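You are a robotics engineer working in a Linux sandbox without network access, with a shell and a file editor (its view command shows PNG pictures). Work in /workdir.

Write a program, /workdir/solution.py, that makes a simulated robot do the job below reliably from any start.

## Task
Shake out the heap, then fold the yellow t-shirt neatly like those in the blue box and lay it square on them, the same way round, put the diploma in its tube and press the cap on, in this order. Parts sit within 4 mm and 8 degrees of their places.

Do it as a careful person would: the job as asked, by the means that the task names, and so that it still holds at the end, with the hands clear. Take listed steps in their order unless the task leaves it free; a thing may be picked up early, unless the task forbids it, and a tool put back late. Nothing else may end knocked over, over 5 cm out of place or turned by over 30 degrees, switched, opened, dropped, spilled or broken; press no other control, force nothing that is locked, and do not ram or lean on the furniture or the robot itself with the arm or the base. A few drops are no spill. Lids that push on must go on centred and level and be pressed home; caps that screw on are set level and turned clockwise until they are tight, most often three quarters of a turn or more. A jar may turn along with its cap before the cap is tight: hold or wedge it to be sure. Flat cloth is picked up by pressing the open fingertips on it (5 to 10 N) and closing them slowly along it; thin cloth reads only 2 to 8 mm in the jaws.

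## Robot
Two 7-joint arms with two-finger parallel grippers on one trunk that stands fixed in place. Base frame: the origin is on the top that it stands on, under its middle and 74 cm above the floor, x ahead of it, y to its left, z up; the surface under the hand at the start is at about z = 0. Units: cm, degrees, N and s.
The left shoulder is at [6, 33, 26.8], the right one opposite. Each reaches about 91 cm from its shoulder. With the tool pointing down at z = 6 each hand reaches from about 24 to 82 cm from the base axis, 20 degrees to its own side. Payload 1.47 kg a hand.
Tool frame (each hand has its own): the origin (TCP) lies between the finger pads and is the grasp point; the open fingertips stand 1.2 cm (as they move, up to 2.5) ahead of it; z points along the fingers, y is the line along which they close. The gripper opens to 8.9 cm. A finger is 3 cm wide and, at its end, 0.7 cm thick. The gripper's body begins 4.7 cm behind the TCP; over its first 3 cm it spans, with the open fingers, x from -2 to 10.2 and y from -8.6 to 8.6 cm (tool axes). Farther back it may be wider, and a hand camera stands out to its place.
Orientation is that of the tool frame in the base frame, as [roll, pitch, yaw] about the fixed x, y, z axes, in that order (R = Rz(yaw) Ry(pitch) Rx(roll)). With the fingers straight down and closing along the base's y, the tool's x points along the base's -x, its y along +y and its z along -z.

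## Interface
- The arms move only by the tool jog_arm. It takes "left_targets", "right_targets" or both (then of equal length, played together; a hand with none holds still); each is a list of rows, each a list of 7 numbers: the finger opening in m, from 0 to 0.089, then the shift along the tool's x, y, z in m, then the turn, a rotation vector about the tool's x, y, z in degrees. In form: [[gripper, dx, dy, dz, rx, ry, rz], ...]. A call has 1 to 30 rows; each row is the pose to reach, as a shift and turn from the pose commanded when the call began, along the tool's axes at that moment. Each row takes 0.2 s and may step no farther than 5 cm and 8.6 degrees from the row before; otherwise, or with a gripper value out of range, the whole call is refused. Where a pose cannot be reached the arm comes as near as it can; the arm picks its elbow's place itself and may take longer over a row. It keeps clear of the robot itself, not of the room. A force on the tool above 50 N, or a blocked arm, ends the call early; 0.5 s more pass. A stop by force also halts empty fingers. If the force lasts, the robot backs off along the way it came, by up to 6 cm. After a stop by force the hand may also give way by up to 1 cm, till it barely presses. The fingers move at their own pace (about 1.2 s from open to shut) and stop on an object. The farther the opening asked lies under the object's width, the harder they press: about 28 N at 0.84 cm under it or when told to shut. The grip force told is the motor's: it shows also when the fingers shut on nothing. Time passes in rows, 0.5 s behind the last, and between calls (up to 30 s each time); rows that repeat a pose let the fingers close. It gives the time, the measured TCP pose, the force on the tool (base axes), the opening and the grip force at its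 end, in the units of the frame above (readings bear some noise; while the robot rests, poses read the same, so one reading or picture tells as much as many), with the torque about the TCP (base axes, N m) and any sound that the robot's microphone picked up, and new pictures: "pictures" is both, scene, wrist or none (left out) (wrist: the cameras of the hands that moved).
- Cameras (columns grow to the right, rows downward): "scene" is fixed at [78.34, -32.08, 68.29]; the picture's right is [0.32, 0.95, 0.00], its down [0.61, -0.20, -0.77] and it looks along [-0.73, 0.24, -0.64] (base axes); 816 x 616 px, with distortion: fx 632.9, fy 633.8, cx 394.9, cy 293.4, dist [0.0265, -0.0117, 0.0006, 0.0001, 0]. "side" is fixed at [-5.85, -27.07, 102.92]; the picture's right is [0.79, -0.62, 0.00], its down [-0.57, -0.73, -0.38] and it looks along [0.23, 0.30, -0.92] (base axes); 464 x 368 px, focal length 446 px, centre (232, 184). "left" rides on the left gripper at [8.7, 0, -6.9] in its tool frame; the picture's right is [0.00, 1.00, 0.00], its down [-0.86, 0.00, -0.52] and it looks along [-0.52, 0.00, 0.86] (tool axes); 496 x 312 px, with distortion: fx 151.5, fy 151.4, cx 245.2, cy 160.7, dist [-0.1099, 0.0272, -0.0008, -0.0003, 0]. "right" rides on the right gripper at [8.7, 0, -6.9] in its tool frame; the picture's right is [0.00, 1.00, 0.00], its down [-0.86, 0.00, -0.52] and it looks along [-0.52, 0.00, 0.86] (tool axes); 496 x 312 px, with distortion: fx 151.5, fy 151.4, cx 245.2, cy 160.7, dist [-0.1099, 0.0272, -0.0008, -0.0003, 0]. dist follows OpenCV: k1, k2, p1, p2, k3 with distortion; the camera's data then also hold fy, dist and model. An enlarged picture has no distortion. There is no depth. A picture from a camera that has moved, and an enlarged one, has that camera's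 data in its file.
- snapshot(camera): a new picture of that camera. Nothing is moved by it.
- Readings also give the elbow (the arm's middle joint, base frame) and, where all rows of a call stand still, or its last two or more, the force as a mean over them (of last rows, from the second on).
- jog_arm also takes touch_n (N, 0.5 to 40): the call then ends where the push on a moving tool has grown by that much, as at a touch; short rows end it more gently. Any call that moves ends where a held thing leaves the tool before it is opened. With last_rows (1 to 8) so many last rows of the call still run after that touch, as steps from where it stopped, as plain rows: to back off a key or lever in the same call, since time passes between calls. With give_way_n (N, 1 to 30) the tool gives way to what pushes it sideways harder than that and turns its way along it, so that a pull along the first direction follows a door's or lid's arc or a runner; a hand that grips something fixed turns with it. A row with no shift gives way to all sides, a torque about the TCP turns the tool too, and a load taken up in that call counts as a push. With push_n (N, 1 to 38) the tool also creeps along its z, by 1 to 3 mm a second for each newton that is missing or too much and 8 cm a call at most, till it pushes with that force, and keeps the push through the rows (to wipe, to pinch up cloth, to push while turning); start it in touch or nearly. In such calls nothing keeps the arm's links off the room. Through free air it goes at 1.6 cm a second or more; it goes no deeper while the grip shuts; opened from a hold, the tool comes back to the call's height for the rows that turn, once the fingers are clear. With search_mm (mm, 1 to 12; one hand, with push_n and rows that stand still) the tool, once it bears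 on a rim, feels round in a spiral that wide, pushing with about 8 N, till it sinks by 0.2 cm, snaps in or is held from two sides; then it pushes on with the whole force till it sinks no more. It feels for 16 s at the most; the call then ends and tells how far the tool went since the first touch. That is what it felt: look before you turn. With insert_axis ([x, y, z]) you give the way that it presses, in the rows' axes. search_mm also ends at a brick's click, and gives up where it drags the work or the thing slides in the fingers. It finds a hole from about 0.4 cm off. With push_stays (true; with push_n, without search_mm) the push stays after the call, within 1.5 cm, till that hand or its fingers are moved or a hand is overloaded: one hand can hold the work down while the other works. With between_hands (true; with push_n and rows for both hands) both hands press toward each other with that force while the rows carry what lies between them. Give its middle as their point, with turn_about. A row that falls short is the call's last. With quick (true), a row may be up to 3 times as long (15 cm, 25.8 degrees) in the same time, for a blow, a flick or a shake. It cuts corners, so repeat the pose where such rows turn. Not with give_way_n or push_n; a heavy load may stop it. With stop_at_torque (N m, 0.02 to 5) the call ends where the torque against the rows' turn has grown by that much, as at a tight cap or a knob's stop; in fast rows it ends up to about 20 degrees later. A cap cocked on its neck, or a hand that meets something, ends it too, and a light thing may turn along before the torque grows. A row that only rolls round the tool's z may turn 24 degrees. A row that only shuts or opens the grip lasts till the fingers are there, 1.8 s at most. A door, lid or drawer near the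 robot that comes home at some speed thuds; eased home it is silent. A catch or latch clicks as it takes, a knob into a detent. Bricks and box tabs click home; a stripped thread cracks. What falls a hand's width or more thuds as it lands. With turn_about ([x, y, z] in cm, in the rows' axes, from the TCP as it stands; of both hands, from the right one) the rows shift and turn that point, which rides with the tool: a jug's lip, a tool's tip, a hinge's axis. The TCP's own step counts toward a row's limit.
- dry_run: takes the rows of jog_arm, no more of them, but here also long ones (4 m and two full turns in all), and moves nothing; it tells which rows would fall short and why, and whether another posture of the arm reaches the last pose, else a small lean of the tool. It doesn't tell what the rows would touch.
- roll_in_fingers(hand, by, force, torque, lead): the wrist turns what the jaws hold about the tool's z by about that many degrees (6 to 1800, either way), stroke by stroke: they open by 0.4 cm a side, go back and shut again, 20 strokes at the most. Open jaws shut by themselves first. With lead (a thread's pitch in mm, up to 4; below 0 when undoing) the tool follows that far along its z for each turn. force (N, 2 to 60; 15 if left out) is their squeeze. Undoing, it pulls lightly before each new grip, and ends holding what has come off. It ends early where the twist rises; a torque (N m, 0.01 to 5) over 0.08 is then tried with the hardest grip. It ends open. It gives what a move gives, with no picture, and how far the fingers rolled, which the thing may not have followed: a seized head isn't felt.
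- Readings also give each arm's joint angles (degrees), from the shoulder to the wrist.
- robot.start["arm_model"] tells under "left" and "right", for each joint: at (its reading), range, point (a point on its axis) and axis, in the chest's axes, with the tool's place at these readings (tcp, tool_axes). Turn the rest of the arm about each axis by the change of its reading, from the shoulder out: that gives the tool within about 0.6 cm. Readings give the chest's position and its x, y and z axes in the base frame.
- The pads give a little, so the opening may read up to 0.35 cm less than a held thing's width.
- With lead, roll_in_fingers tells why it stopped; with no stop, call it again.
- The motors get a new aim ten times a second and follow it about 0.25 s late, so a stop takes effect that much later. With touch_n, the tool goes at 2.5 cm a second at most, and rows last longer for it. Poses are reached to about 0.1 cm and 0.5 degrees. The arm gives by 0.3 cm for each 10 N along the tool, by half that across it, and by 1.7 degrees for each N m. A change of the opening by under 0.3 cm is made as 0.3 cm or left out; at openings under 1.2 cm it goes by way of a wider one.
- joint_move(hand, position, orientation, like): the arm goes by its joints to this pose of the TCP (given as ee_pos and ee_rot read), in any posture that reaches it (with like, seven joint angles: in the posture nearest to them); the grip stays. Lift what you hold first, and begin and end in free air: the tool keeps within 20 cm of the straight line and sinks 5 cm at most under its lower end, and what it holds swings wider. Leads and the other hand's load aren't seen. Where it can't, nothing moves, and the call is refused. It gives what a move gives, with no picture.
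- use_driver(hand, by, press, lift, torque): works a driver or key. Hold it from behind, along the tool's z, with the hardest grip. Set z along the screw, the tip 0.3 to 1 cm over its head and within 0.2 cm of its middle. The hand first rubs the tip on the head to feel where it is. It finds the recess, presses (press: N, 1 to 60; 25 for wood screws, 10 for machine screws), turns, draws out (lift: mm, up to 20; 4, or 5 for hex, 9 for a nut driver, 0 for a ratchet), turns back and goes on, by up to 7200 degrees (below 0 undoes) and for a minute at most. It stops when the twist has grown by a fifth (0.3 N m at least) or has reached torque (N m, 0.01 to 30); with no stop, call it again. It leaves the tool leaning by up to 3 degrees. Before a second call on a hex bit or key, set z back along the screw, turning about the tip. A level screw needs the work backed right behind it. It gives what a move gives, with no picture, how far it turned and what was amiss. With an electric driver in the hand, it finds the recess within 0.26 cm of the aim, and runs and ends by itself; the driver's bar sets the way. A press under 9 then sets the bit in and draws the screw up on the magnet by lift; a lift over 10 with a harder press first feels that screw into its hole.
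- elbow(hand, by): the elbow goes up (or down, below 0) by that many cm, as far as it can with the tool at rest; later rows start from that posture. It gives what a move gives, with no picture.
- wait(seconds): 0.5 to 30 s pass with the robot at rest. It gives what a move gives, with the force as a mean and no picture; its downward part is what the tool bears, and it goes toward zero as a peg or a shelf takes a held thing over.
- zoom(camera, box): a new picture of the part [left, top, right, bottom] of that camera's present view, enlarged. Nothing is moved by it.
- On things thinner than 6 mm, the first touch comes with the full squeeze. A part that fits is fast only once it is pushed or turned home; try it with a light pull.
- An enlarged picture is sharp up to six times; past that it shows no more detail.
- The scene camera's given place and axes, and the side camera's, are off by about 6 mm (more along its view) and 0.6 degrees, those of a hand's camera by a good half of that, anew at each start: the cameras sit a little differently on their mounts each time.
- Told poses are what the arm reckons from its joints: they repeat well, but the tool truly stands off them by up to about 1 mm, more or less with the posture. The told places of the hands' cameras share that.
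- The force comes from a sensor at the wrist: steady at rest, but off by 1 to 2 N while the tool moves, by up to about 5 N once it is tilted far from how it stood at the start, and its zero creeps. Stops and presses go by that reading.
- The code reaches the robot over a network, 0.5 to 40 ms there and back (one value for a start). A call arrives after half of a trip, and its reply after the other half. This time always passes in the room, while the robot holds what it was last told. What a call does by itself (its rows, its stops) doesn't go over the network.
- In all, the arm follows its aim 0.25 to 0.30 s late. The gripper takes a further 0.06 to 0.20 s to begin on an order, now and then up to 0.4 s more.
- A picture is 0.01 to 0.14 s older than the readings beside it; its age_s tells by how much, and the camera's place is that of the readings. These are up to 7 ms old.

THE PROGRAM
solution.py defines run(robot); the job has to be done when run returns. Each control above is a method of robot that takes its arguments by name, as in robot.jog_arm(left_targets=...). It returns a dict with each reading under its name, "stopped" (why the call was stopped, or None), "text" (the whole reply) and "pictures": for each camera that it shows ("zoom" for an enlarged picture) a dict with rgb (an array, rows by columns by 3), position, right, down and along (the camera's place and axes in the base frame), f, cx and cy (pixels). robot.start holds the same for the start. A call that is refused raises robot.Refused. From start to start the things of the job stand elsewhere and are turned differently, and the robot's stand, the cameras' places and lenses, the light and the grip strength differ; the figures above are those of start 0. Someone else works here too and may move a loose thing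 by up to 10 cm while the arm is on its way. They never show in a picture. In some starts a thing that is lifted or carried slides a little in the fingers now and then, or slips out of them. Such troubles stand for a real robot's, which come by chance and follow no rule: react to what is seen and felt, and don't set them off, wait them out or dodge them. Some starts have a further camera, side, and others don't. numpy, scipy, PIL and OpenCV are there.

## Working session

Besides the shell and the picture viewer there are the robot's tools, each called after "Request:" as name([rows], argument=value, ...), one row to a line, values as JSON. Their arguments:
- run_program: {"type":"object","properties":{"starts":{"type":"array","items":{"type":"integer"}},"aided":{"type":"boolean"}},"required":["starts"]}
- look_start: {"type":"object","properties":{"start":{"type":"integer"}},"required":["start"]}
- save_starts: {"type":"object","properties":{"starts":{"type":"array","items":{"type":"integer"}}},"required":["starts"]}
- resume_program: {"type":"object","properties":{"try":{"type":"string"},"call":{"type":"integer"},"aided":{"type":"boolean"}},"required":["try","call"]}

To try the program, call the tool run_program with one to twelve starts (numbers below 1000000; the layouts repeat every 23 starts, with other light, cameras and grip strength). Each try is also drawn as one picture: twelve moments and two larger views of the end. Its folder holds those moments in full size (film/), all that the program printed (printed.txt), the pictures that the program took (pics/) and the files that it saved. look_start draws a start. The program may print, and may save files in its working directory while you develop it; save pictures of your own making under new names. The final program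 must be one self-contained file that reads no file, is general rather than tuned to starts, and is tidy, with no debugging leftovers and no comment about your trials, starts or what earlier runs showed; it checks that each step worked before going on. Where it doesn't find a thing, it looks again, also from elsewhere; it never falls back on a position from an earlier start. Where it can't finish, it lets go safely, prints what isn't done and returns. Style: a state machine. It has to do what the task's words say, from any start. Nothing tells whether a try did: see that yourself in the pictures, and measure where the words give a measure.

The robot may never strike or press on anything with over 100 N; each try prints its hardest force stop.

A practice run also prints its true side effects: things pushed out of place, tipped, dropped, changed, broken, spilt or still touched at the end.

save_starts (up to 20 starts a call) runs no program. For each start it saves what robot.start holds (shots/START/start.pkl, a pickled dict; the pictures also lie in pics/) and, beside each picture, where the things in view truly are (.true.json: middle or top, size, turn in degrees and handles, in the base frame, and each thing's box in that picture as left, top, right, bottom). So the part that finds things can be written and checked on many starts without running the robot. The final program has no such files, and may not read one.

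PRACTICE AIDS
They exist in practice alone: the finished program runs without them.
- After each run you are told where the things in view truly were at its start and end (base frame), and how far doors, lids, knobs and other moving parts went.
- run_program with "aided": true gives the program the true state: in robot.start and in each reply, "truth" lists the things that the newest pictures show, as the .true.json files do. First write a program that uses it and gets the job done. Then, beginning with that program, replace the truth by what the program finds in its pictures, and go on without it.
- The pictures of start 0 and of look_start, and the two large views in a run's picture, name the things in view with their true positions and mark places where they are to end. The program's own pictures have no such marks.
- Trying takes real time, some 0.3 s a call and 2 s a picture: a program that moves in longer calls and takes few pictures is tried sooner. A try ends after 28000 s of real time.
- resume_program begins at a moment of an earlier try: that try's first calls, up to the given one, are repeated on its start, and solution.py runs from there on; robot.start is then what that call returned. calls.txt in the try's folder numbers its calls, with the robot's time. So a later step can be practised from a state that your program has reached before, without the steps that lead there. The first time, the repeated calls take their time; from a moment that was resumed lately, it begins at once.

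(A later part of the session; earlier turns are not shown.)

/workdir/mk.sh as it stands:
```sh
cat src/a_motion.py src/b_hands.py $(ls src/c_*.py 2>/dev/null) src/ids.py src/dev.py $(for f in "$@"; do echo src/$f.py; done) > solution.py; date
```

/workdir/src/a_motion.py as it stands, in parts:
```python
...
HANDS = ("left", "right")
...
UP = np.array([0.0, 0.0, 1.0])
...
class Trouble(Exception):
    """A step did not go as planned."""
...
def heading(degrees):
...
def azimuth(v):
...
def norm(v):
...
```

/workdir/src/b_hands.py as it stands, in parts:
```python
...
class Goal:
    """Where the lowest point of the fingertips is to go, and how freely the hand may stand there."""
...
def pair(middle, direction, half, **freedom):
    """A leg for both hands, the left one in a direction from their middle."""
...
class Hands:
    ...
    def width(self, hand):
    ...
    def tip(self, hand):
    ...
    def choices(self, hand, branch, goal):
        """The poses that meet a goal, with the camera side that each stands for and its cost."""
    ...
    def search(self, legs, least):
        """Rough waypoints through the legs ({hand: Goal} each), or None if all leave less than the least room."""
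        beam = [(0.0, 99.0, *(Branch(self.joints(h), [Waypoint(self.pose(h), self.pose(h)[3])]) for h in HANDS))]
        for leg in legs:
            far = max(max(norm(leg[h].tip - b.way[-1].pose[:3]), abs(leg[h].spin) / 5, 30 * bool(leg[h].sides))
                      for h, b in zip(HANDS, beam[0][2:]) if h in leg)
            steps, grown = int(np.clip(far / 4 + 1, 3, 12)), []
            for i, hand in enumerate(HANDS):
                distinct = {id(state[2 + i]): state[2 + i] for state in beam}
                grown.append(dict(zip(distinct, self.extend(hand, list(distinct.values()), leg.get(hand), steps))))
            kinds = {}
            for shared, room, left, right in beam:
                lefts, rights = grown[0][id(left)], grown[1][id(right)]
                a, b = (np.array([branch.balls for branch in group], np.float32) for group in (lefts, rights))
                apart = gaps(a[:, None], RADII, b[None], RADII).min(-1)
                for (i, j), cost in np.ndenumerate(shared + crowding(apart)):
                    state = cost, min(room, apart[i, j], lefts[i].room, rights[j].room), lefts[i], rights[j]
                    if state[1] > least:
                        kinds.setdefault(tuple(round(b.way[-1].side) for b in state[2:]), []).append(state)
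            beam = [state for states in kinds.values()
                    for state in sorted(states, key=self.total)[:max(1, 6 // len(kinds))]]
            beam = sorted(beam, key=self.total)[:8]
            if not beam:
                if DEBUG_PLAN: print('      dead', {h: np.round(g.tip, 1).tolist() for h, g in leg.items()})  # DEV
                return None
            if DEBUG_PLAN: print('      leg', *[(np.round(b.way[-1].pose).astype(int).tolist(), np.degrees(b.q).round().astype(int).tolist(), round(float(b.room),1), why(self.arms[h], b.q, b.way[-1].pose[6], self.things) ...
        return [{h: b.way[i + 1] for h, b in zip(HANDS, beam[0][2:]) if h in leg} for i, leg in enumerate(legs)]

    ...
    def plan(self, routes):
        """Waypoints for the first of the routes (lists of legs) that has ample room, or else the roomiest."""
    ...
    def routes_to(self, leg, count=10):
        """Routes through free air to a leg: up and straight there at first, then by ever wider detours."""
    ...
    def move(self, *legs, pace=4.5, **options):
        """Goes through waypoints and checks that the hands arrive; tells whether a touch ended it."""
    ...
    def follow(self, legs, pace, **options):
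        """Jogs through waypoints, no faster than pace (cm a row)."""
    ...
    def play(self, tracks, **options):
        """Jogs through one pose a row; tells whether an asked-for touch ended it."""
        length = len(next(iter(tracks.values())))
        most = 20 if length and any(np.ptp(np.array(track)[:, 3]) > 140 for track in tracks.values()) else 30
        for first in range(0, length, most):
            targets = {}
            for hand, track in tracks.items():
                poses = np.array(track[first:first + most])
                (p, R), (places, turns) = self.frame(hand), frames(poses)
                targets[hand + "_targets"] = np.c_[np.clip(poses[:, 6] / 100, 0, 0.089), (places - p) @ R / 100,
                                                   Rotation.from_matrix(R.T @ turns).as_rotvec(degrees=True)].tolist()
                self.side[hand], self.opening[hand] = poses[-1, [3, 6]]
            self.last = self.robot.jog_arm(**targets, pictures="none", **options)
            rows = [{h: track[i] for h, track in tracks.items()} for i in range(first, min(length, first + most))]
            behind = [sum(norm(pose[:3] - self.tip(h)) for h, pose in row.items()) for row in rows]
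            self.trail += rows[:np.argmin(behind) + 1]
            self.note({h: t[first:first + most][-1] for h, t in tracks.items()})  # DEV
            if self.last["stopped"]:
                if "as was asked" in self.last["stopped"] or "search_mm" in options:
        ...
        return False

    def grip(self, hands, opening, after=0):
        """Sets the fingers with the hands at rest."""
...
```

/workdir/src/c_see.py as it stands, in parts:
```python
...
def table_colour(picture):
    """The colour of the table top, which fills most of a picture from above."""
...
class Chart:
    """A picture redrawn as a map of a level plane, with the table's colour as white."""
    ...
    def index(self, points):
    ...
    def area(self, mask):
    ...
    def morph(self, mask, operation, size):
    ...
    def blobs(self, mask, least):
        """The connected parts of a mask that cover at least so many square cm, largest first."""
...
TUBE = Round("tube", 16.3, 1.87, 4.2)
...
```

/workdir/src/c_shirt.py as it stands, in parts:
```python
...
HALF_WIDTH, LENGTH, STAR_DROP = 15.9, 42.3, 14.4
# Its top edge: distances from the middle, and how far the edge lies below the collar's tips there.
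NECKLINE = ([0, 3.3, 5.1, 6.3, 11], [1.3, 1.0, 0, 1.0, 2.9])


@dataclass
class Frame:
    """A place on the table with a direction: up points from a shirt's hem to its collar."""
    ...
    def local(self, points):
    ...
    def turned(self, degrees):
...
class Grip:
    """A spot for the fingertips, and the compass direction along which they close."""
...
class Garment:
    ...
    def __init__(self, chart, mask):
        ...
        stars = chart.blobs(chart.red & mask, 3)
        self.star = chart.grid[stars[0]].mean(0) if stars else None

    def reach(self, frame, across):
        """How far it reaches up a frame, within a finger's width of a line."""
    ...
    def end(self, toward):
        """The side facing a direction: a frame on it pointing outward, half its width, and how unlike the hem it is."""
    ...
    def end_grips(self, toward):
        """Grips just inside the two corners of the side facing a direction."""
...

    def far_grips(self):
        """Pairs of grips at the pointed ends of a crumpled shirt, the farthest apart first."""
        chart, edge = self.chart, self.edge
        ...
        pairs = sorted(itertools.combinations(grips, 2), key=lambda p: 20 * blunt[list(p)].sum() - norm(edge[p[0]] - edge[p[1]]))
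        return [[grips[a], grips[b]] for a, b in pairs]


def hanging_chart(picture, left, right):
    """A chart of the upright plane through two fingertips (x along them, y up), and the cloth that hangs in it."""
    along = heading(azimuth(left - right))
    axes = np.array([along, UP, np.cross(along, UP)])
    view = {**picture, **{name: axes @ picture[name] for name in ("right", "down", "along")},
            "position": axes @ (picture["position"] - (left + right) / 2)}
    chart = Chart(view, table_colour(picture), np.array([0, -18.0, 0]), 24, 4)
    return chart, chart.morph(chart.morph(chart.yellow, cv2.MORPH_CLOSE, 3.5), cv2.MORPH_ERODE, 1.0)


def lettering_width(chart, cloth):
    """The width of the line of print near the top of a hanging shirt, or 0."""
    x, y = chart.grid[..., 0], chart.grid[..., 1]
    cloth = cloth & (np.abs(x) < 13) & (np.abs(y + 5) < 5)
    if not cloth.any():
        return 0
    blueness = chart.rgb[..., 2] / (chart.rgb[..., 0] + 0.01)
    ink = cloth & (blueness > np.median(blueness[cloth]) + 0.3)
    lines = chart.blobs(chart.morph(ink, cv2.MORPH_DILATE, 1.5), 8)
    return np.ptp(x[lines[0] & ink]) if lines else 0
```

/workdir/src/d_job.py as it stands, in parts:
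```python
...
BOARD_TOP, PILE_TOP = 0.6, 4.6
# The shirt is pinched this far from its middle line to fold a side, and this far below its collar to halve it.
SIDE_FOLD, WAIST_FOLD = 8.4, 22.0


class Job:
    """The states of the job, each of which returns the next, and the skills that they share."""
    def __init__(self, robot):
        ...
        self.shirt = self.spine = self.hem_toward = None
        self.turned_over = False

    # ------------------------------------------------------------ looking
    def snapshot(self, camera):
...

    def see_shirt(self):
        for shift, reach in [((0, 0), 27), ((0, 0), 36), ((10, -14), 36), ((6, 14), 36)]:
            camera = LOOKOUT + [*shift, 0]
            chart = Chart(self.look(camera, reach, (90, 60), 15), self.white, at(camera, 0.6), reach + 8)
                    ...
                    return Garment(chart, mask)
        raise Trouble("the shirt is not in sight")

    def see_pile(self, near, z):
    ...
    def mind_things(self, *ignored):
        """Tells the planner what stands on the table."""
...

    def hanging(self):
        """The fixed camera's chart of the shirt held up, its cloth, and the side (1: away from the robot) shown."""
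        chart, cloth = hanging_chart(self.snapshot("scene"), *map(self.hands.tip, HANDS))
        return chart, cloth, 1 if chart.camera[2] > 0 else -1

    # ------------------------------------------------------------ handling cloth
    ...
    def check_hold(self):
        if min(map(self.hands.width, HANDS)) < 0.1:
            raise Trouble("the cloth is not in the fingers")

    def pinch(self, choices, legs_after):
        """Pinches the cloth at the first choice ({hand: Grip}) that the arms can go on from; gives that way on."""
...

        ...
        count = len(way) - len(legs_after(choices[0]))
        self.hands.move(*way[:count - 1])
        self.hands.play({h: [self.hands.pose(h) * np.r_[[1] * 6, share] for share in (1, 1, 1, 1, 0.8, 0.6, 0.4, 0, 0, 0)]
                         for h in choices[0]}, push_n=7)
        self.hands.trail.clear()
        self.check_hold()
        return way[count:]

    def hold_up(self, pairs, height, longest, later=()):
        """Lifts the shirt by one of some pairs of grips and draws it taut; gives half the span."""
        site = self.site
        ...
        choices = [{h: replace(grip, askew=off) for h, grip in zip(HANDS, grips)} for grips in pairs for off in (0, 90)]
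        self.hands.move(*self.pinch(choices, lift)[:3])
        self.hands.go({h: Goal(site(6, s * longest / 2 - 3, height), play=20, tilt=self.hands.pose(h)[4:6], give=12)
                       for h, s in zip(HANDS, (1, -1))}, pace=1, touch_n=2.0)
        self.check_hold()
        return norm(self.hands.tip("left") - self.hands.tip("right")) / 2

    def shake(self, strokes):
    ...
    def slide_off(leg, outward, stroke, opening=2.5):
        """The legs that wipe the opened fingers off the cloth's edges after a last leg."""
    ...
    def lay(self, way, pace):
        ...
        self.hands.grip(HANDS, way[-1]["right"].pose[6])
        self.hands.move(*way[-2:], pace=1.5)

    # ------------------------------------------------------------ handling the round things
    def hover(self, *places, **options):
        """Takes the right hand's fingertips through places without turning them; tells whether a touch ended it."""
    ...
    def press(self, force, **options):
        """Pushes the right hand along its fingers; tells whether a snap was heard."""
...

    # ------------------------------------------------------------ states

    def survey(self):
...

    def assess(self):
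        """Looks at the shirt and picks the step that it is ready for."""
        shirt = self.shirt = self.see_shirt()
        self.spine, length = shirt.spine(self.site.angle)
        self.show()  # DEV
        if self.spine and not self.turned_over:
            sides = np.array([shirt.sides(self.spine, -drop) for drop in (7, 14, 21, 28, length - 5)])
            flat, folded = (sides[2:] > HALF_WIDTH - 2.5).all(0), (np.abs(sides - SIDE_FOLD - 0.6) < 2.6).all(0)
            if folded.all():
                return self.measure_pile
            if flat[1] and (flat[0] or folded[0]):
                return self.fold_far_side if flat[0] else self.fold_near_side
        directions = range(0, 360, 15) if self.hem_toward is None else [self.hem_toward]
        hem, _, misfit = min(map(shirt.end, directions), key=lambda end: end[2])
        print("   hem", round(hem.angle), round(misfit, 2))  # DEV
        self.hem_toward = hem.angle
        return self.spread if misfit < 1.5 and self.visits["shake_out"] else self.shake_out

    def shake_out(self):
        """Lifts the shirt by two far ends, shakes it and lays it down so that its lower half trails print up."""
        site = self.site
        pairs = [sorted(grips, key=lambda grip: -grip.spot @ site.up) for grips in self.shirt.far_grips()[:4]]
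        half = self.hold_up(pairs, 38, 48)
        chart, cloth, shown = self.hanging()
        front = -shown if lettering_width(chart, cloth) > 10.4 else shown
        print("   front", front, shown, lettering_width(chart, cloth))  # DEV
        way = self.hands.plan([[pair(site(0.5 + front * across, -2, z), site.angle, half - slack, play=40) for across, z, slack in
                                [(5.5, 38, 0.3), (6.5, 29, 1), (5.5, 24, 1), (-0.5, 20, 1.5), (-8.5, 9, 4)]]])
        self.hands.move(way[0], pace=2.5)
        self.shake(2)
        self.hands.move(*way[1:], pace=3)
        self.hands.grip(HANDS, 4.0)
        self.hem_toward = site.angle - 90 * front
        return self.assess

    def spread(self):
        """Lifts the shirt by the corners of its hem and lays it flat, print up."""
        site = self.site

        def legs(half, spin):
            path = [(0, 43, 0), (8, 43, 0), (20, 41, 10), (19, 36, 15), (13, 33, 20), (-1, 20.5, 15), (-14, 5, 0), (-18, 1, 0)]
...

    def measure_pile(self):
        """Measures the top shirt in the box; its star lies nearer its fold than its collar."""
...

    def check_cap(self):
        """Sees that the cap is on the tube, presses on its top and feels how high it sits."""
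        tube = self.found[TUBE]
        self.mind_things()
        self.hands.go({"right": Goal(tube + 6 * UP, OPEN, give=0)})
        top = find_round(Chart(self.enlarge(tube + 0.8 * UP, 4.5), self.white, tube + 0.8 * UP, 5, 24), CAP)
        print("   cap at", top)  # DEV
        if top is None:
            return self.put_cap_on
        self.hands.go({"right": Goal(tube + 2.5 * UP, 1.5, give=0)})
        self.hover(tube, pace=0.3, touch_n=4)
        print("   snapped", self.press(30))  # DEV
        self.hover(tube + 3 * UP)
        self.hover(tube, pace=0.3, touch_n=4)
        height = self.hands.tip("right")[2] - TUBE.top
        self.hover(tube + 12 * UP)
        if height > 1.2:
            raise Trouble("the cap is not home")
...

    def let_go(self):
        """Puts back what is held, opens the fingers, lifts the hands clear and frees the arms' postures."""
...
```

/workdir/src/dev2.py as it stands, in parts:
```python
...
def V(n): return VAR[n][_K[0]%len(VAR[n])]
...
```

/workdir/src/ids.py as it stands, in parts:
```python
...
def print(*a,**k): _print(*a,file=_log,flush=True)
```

View /workdir/v/a.png

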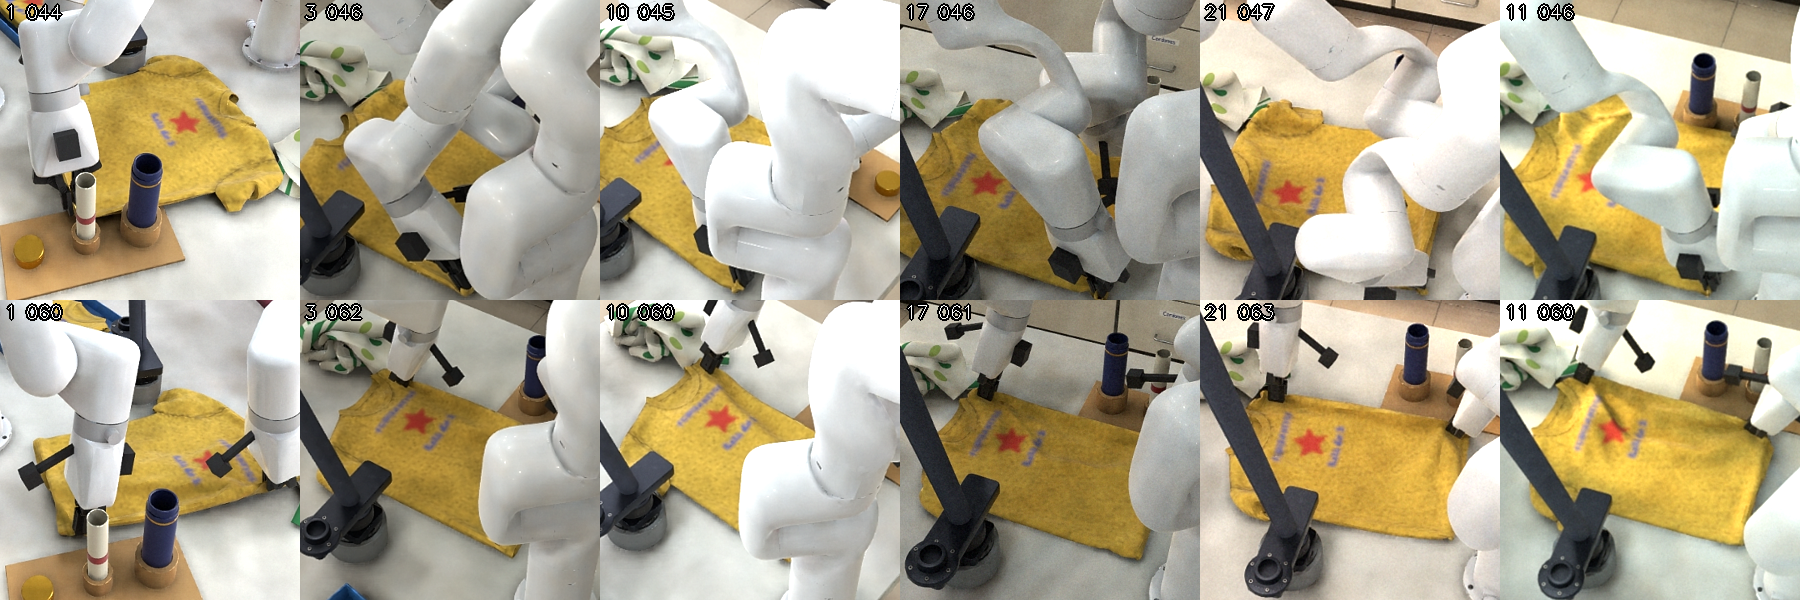

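```bash
cd /workdir && cp src/d_job.py src/old_job5.py && python - <<'E'
def sub(f,*pairs):
    s=open(f).read()
    for a,b in pairs:
        assert s.count(a)==1,(f,a,s.count(a))
        s=s.replace(a,b)
    open(f,'w').write(s)
open('sub.py','w').write('''def sub(f,*pairs):
    s=open(f).read()
    for a,b in pairs:
        assert s.count(a)==1,(f,a,s.count(a))
        s=s.replace(a,b)
    open(f,'w').write(s)
def between(f,a,b,new):
    s=open(f).read();i=s.index(a);j=s.index(b,i+1) if b else len(s)
    open(f,'w').write(s[:i]+new+s[j:])
''')
from sub import between
sub('src/b_hands.py',("        length = len(next(iter(tracks.values())))\n        most = 20 if length and any(","        length = max(map(len, tracks.values()), default=0)\n        most = 20 if length and any("))
J='src/d_job.py'
sub(J,("""# The shirt is pinched this far from its middle line to fold a side, and this far below its collar to halve it.
SIDE_FOLD, WAIST_FOLD = 8.4, 22.0
""","""# The shirt is pinched this far from its middle line to fold a side, and this far below its collar to halve it.
SIDE_FOLD, WAIST_FOLD = 7.8, 22.0
# The least opening that the jaws show with one layer of cloth pinched, and with both the front and the back.
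ONE_LAYER, BOTH_LAYERS = 0.1, 0.34
"""),
("""        self.turned_over = False
""","""        self.shaken_by = []
"""),
('''    def hanging(self):
        """The fixed camera's chart of the shirt held up, its cloth, and the side (1: away from the robot) shown."""
        chart, cloth = hanging_chart(self.snapshot("scene"), *map(self.hands.tip, HANDS))
        return chart, cloth, 1 if chart.camera[2] > 0 else -1
''','''    def hanging_front(self):
        """The side (1: away from the robot) on which a shirt hung up by its sleeves has the front of its lower half."""
        chart = hanging_chart(self.snapshot("scene"), *map(self.hands.tip, HANDS))
        return np.sign(chart.camera[2]) * (-1 if lettering_width(chart) > CAPTION_WIDTH else 1)
'''),
("< 0.1:\n            raise Trouble(\"the cloth is not","< ONE_LAYER:\n            raise Trouble(\"the cloth is not"),
("def pinch(self, choices, legs_after):","def pinch(self, choices, legs_after, thickness=BOTH_LAYERS):"),
("""        self.hands.move(*way[:count - 1])
        self.hands.play({h: [self.hands.pose(h) * np.r_[[1] * 6, share] for share in (1, 1, 1, 1, 0.8, 0.6, 0.4, 0, 0, 0)]
                         for h in choices[0]}, push_n=7)
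""","""        self.hands.move(*way[:count - 1])
        poses = {h: self.hands.pose(h) for h in HANDS}
        for again in (True, True, False):
            self.hands.play({h: [pose * np.r_[[1] * 6, share] for share in (1, 1, 1, 1, 0.8, 0.6, 0.4, 0, 0, 0)]
                             for h, pose in poses.items()}, push_n=V("push"))
            poses = {h: pose for h, pose in poses.items() if again and self.hands.width(h) < thickness}
            self.hands.play({h: [pose * np.r_[[1] * 6, share] + np.r_[0.7 * UP, 0, 0, 0, 0] for share in (0, 0, 1, 1, 1)]
                             for h, pose in poses.items()})
"""),
('''    def hold_up(self, pairs, height, longest, later=()):
        """Lifts the shirt by one of some pairs of grips and draws it taut; gives half the span."""''',
'''    def hold_up(self, pairs, thickness, height, longest, later=()):
        """Lifts the shirt by one of some pairs of grips and draws it taut across the table.

        Gives half the span, and the direction on the table that has come to point away from the robot."""'''),
("""        self.hands.move(*self.pinch(choices, lift)[:3])
""","""        way = self.pinch(choices, lift, thickness)
        away = heading(azimuth(self.hands.tip("left") - self.hands.tip("right")) - 90)
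        self.hands.move(*way[:3])
"""),
("""self.hands.tip("right")) / 2
""","""self.hands.tip("right")) / 2, away
"""),
("        self.hands.move(*way[-2:], pace=1.5)\n","        self.hands.follow(way[-2:], 1.5)\n"),
)
between(J,"    def assess(self):","    def measure_pile(self):",'''    def assess(self):
        """Looks at the shirt and picks the step that it is ready for."""
        shirt = self.shirt = self.see_shirt()
        if shirt is None:
            return self.check_stack if self.visits["stack"] else self.survey
        self.spine, length = shirt.spine(self.site.angle)
        self.show()  # DEV
        if self.spine:
            sides = np.array([shirt.sides(self.spine, -drop) for drop in (7, 14, 21, 28, length - 5)])
            flat, folded = (sides[2:] > HALF_WIDTH - 2.5).all(0), (np.abs(sides - SIDE_FOLD - 0.6) < 2.6).all(0)
            if folded.all():
                return self.measure_pile
            if flat[1] and (flat[0] or folded[0]):
                return self.fold_far_side if flat[0] else self.fold_near_side
        directions = range(0, 360, 15) if self.hem_toward is None else [self.hem_toward]
        hem, _, misfit = min(map(shirt.end, directions), key=lambda end: end[2])
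        print("   hem", round(hem.angle), round(misfit, 2), round(shirt.chart.area(shirt.mask)))  # DEV
        self.hem_toward = hem.angle
        hem_out = shirt.star is not None and hem.local(shirt.star)[1] < STAR_DROP - LENGTH + 2.5
        return self.spread if misfit < 1.5 and (self.shaken_by or hem_out) else self.shake_out

    def shake_out(self):
        """Lifts a heap by two far ends, or an open shirt by its chest, shakes it and lays its lower half print up."""
        site, shirt = self.site, self.shirt
        if shirt.lies_open:
            half, away = self.hold_up(shirt.chest_grips(self.hem_toward + 180), BOTH_LAYERS, 38, 32)
            front = np.sign(away @ heading(self.hem_toward)) * (-1 if shirt.star is None else 1)
        else:
            pairs = [sorted(grips, key=lambda grip: -grip.spot @ site.up) for grips in shirt.far_grips(self.shaken_by)[:4]]
            half, _ = self.hold_up(pairs, ONE_LAYER, 38, 48)
            front = self.hanging_front()
            front *= V("wrong")  # DEV
        print("   front", front)  # DEV
        way = self.hands.plan([[pair(site(0.5 + front * across, -2, z), site.angle, half * taut, play=40) for across, z, taut in
                                [(5.5, 38, 0.98), (7, 32, 0.96), (4.8, 25.5, 0.95), (-0.5, 20, 0.92), (-8.5, 9, 0.82)]]])
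        self.hands.move(way[0], pace=2.5)
        self.shake(2)
        self.hands.move(*way[1:], pace=3)
        self.hands.grip(HANDS, 4.0)
        self.hem_toward, self.shaken_by = site.angle - 90 * front, [self.hands.tip(h) for h in HANDS]
        return self.assess

    def spread(self):
        """Lifts the shirt by the corners of its hem and lays it flat with the same side up."""
        site = self.site
        grips = sorted(self.shirt.end_grips(self.hem_toward), key=lambda grip: -grip.spot @ heading(site.angle - 30))
        spin = 90 * np.sign((grips[0].spot - grips[1].spot) @ heading(self.hem_toward - 90))

        def legs(half):
            path = [(0, 43, 0), (8, 43, 0), (20, 41, 10), (19, 36, 15), (13, 33, 20), (-1, 20.5, 15), (-14, 5, 0), (-18, 1, 0)]
            lay = [pair(site(0, up, z), site.angle + spin * min(i + 1, 3) / 3, half, spin=spin / 3 * (i < 3),
                        play=40, tilt=-tilt * site.up, drift=3 if i < 2 else 1) for i, (up, z, tilt) in enumerate(path)]
            return lay + self.slide_off(lay[-1], dict.fromkeys(HANDS, site.angle + 180), 1.5)

        half, _ = self.hold_up([grips], ONE_LAYER, 43, 36, legs(13.5))
        self.shake(1)
        self.lay(self.hands.plan(legs(half - slack) for slack in (0.4, 1.0)), 2.8)
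        self.hem_toward, self.shaken_by = site.angle + 180, []
        return self.assess

    def fold_far_side(self):
        return self.fold_side(SIDE_FOLD, 1.3)

    def fold_near_side(self):
        """Folds the second side, the narrower the wider the first one came out."""
        excess = np.median([self.shirt.sides(self.spine, -drop)[0] for drop in range(7, 36, 7)]) - SIDE_FOLD
        return self.fold_side(np.clip(excess, 0, 1) - SIDE_FOLD - 0.4, 0.8)

    def fold_side(self, line, drag):
        """Lifts the shirt along a fold line until that side hangs, and lays it back with the side tucked under."""
        spine, side = self.spine, np.sign(line)
        outward = spine.angle - side * 90
        ups = dict(zip(HANDS, (-4.7, 2.5 - self.shirt.reach(spine.turned(180), -line))))
        grips = {h: Grip(spine(line, up), spine.angle - 90, V("open"), play=8) for h, up in ups.items()}
        path = [(3, 7, 0), (14 + side, 14.5, 0), (14 + side, 12, 0), (8, 6.3, 10), (3, 3, 20), (-drag, 1.3, 20)]
        legs = [{h: Goal(spine(line - side * back, up + 0.015 * (up + LENGTH / 2), z), 0, play=15, give=30,
                         tilt=tilt * heading(outward), drift=0.7) for h, up in ups.items()} for back, z, tilt in path]
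        legs += self.slide_off(legs[-1], dict.fromkeys(HANDS, outward), 1.5)
        way = self.pinch([grips], lambda _: legs)
        self.hands.move(*way[:2], pace=2.2)
        self.check_hold()
        self.lay(way[2:], 1.8)
        return self.assess

''')
sub(J,('''        raise Trouble("the shirt is not in sight")
''','''        return None
'''),('''    def see_shirt(self):
''','''    def see_shirt(self):
        """The shirt on the table in front of the robot, or None."""
'''))
between(J,"    def check_cap(self):","    def let_go(self):",'''    def check_cap(self):
        """Feels that the cap is on the tube, presses on its top and feels how high it sits then."""
        tube = self.found[TUBE]
        self.mind_things(TUBE)
        self.hands.move(*self.hands.plan(self.hands.routes_to({"right": Goal(tube + 4 * UP, 1.5, give=0)})))
        is_there = self.feel_height(tube) > 0.45
        if is_there:
            self.press(30)
        is_home = is_there and 0.45 < self.feel_height(tube) < 1.2
        self.hover(tube + 12 * UP)
        self.mind_things()
        if not is_home:
            return self.check_cap if is_there else self.put_cap_on
        self.undone.remove("cap")
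        return None

''')
sub(J,('''    # ------------------------------------------------------------ states
''','''    def feel_height(self, top):
        """How far above a place the right hand's fingertips first touch something."""
        self.hover(top + 3 * UP)
        self.hover(top - 0.5 * UP, pace=0.3, touch_n=4)
        return self.hands.tip("right")[2] - top[2]

    # ------------------------------------------------------------ states
'''))
C='src/c_shirt.py'
sub(C,("""NECKLINE = ([0, 3.3, 5.1, 6.3, 11], [1.3, 1.0, 0, 1.0, 2.9])
""","""NECKLINE = ([0, 3.3, 5.1, 6.3, 11], [1.3, 1.0, 0, 1.0, 2.9])
# The line of print above the star is wider than this, the one below it narrower.
CAPTION_WIDTH = 10.2
"""),
("""if stars else None
""","""if stars else None
        self.lies_open = chart.area(mask) > 1.4 * HALF_WIDTH * LENGTH
"""),
('''    def far_grips(self):
        """Pairs of grips at the pointed ends of a crumpled shirt, the farthest apart first."""''',
'''    def chest_grips(self, angle):
        """Pairs of grips under the arms of a shirt lying open, the widest first."""
        frame = Frame(self.cells.mean(0), angle)
        up = self.reach(frame, 0) - STAR_DROP + 1
        return [[Grip(frame(s * half, up), angle) for s in (-1, 1)] for half in (14, -14, 12, -12)]

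    def far_grips(self, tried):
        """Pairs of grips at the pointed ends of a crumpled shirt, the farthest apart first, but for a pair tried."""'''),
("""        return [[grips[a], grips[b]] for a, b in pairs]
""","""        stale = {i for i in grips if any(norm((edge[i] - place)[:2]) < 11 for place in tried)}
        return [[grips[a], grips[b]] for a, b in pairs if not {a, b} <= stale]
"""))
between(C,"def hanging_chart(",None,'''def hanging_chart(picture, left, right):
    """A chart of the upright plane through two fingertips, with x along them and y up."""
    along = heading(azimuth(left - right))
    axes = np.array([along, UP, np.cross(along, UP)])
    view = {**picture, **{name: axes @ picture[name] for name in ("right", "down", "along")},
            "position": axes @ (picture["position"] - (left + right) / 2)}
    return Chart(view, table_colour(picture), np.array([0, -8.0, 0]), 18, 4)


def lettering_width(chart):
    """The width of the line of print near the top of a hanging shirt, or 0."""
    x, y = chart.grid[..., 0], chart.grid[..., 1]
    cloth = chart.morph(chart.morph(chart.yellow, cv2.MORPH_CLOSE, 3.5), cv2.MORPH_ERODE, 1.0)
    cloth &= (np.abs(x) < 13) & (np.abs(y + 5) < 5)
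    if not cloth.any():
        return 0
    blueness = chart.rgb[..., 2] / (chart.rgb[..., 0] + 0.01)
    ink = cloth & (blueness > np.median(blueness[cloth]) + 0.3)
    lines = chart.blobs(chart.morph(ink, cv2.MORPH_DILATE, 1.5), 8)
    return np.ptp(x[lines[0] & ink]) if lines else 0
''')
D='src/dev2.py'
between(D,"VAR=","_K=[0]","""VAR={'bite':[7],'drag':[1.5],'lean':[20],'roll':[20,40,40],'less':[8],'off':[140],'open':[4,5],'push':[7,7,9,9],'wrong':[-1,-1,-1,1,1,1,1,1,1,1,1,1]}
ORDER=[0,2,4,5,6,7,9,12,13,15,16]
""")
open('src/nocloth.py','w').write('''Job.assess=lambda s:s.insert_diploma
''')
E
grep -h 'check_cap.*touch' runs/016_*/log.txt | cut -d' ' -f3 | tr '\n' ' '; sh ft.sh 015 "0 2 4" "7 12 15" | cut -c1-400; sh mk.sh d_job dev2 nocloth
```

```text
r:[41.1,-9.9,17.2] r:[41.0,-10.0,17.2] r:[41.1,-10.0,17.2] r:[41.0,-10.1,17.2] r:[41.0,-9.8,17.2] r:[41.0,-9.9,17.2] r:[41.1,-10.0,17.2] r:[41.1,-9.9,17.2] r:[41.0,-10.1,17.1] r:[41.0,-10.1,17.1] r:[41.0,-9.9,17.1] r:[41.0,-9.9,17.1] r:[41.0,-9.8,17.1] r:[41.0,-9.9,17.1] r:[41.0,-9.9,17.2] r:[41.1,-9.9,17.2] r:[40.9,-9.9,17.1] r:[40.9,-10.1,17.1] 0 400.8|12 el 12 222:put_cap_onright=-0.1 224:pressright=-0.1 256:put_cap_onright=-0.1 258:pressright=-0.1 289:put_cap_onright=-0.1 292:pressright=-0.1 323:put_cap_onright=-0.1 326:pressright=-0.1 357:put_cap_onright=-0.1 360:pressright=-0.1 391:put_cap_onright=-0.1 393:pressright=-0.1
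2 398.2|23 el 11 219:put_cap_onright=-0.1 222:pressright=-0.1 253:put_cap_onright=-0.1 256:pressright=-0.1 287:put_cap_onright=-0.1 289:pressright=-0.1 321:put_cap_onright=-0.1 323:pressright=-0.1 354:put_cap_onright=-0.1 357:pressright=-0.1 388:put_cap_onright=-0.1 391:pressright=-0.1
4 478.5|46 el 6 100:pinch<1 1.9> 289:take<1 3.2> 300:put_cap_onright=-0.1 303:pressright=-0.1 333:put_cap_onright=-0.1 335:pressright=-0.1 357:take<1 3.2> 368:put_cap_onright=-0.1 371:pressright=-0.1 401:put_cap_onright=-0.1 403:pressright=-0.1 425:take<1 3.2> 436:put_cap_onright=-0.1 439:pressright=-0.1 469:put_cap_onright=-0.1 471:pressright=-0.1
7 388.7|12 el 9 210:put_cap_onright=-0.1 212:pressright=-0.1 244:put_cap_onright=-0.1 246:pressright=-0.1 277:put_cap_onright=-0.1 280:pressright=-0.1 311:put_cap_onright=-0.1 314:pressright=-0.1 345:put_cap_onright=-0.1 347:pressright=-0.1 379:put_cap_onright=-0.1 381:pressright=-0.1
12 401.9|27 el 12 223:put_cap_onright=-0.1 225:pressright=-0.1 257:put_cap_onright=-0.1 259:pressright=-0.1 291:put_cap_onright=-0.1 293:pressright=-0.1 324:put_cap_onright=-0.1 327:pressright=-0.1 358:put_cap_onright=-0.1 361:pressright=-0.1 392:put_cap_onright=-0.1 394:pressright=-0.1
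15 488.3|64 el 10 68:pinch<1 1.6> 95:pinch<2 1.3> 309:put_cap_onright=-0.1 312:pressright=-0.1 343:put_cap_onright=-0.1 346:pressright=-0.1 377:put_cap_onright=-0.1 379:pressright=-0.1 411:put_cap_onright=-0.1 413:pressright=-0.1 445:put_cap_onright=-0.1 447:pressright=-0.1 478:put_cap_onright=-0.1 481:pressright=-0.1
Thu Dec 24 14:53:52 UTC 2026
```

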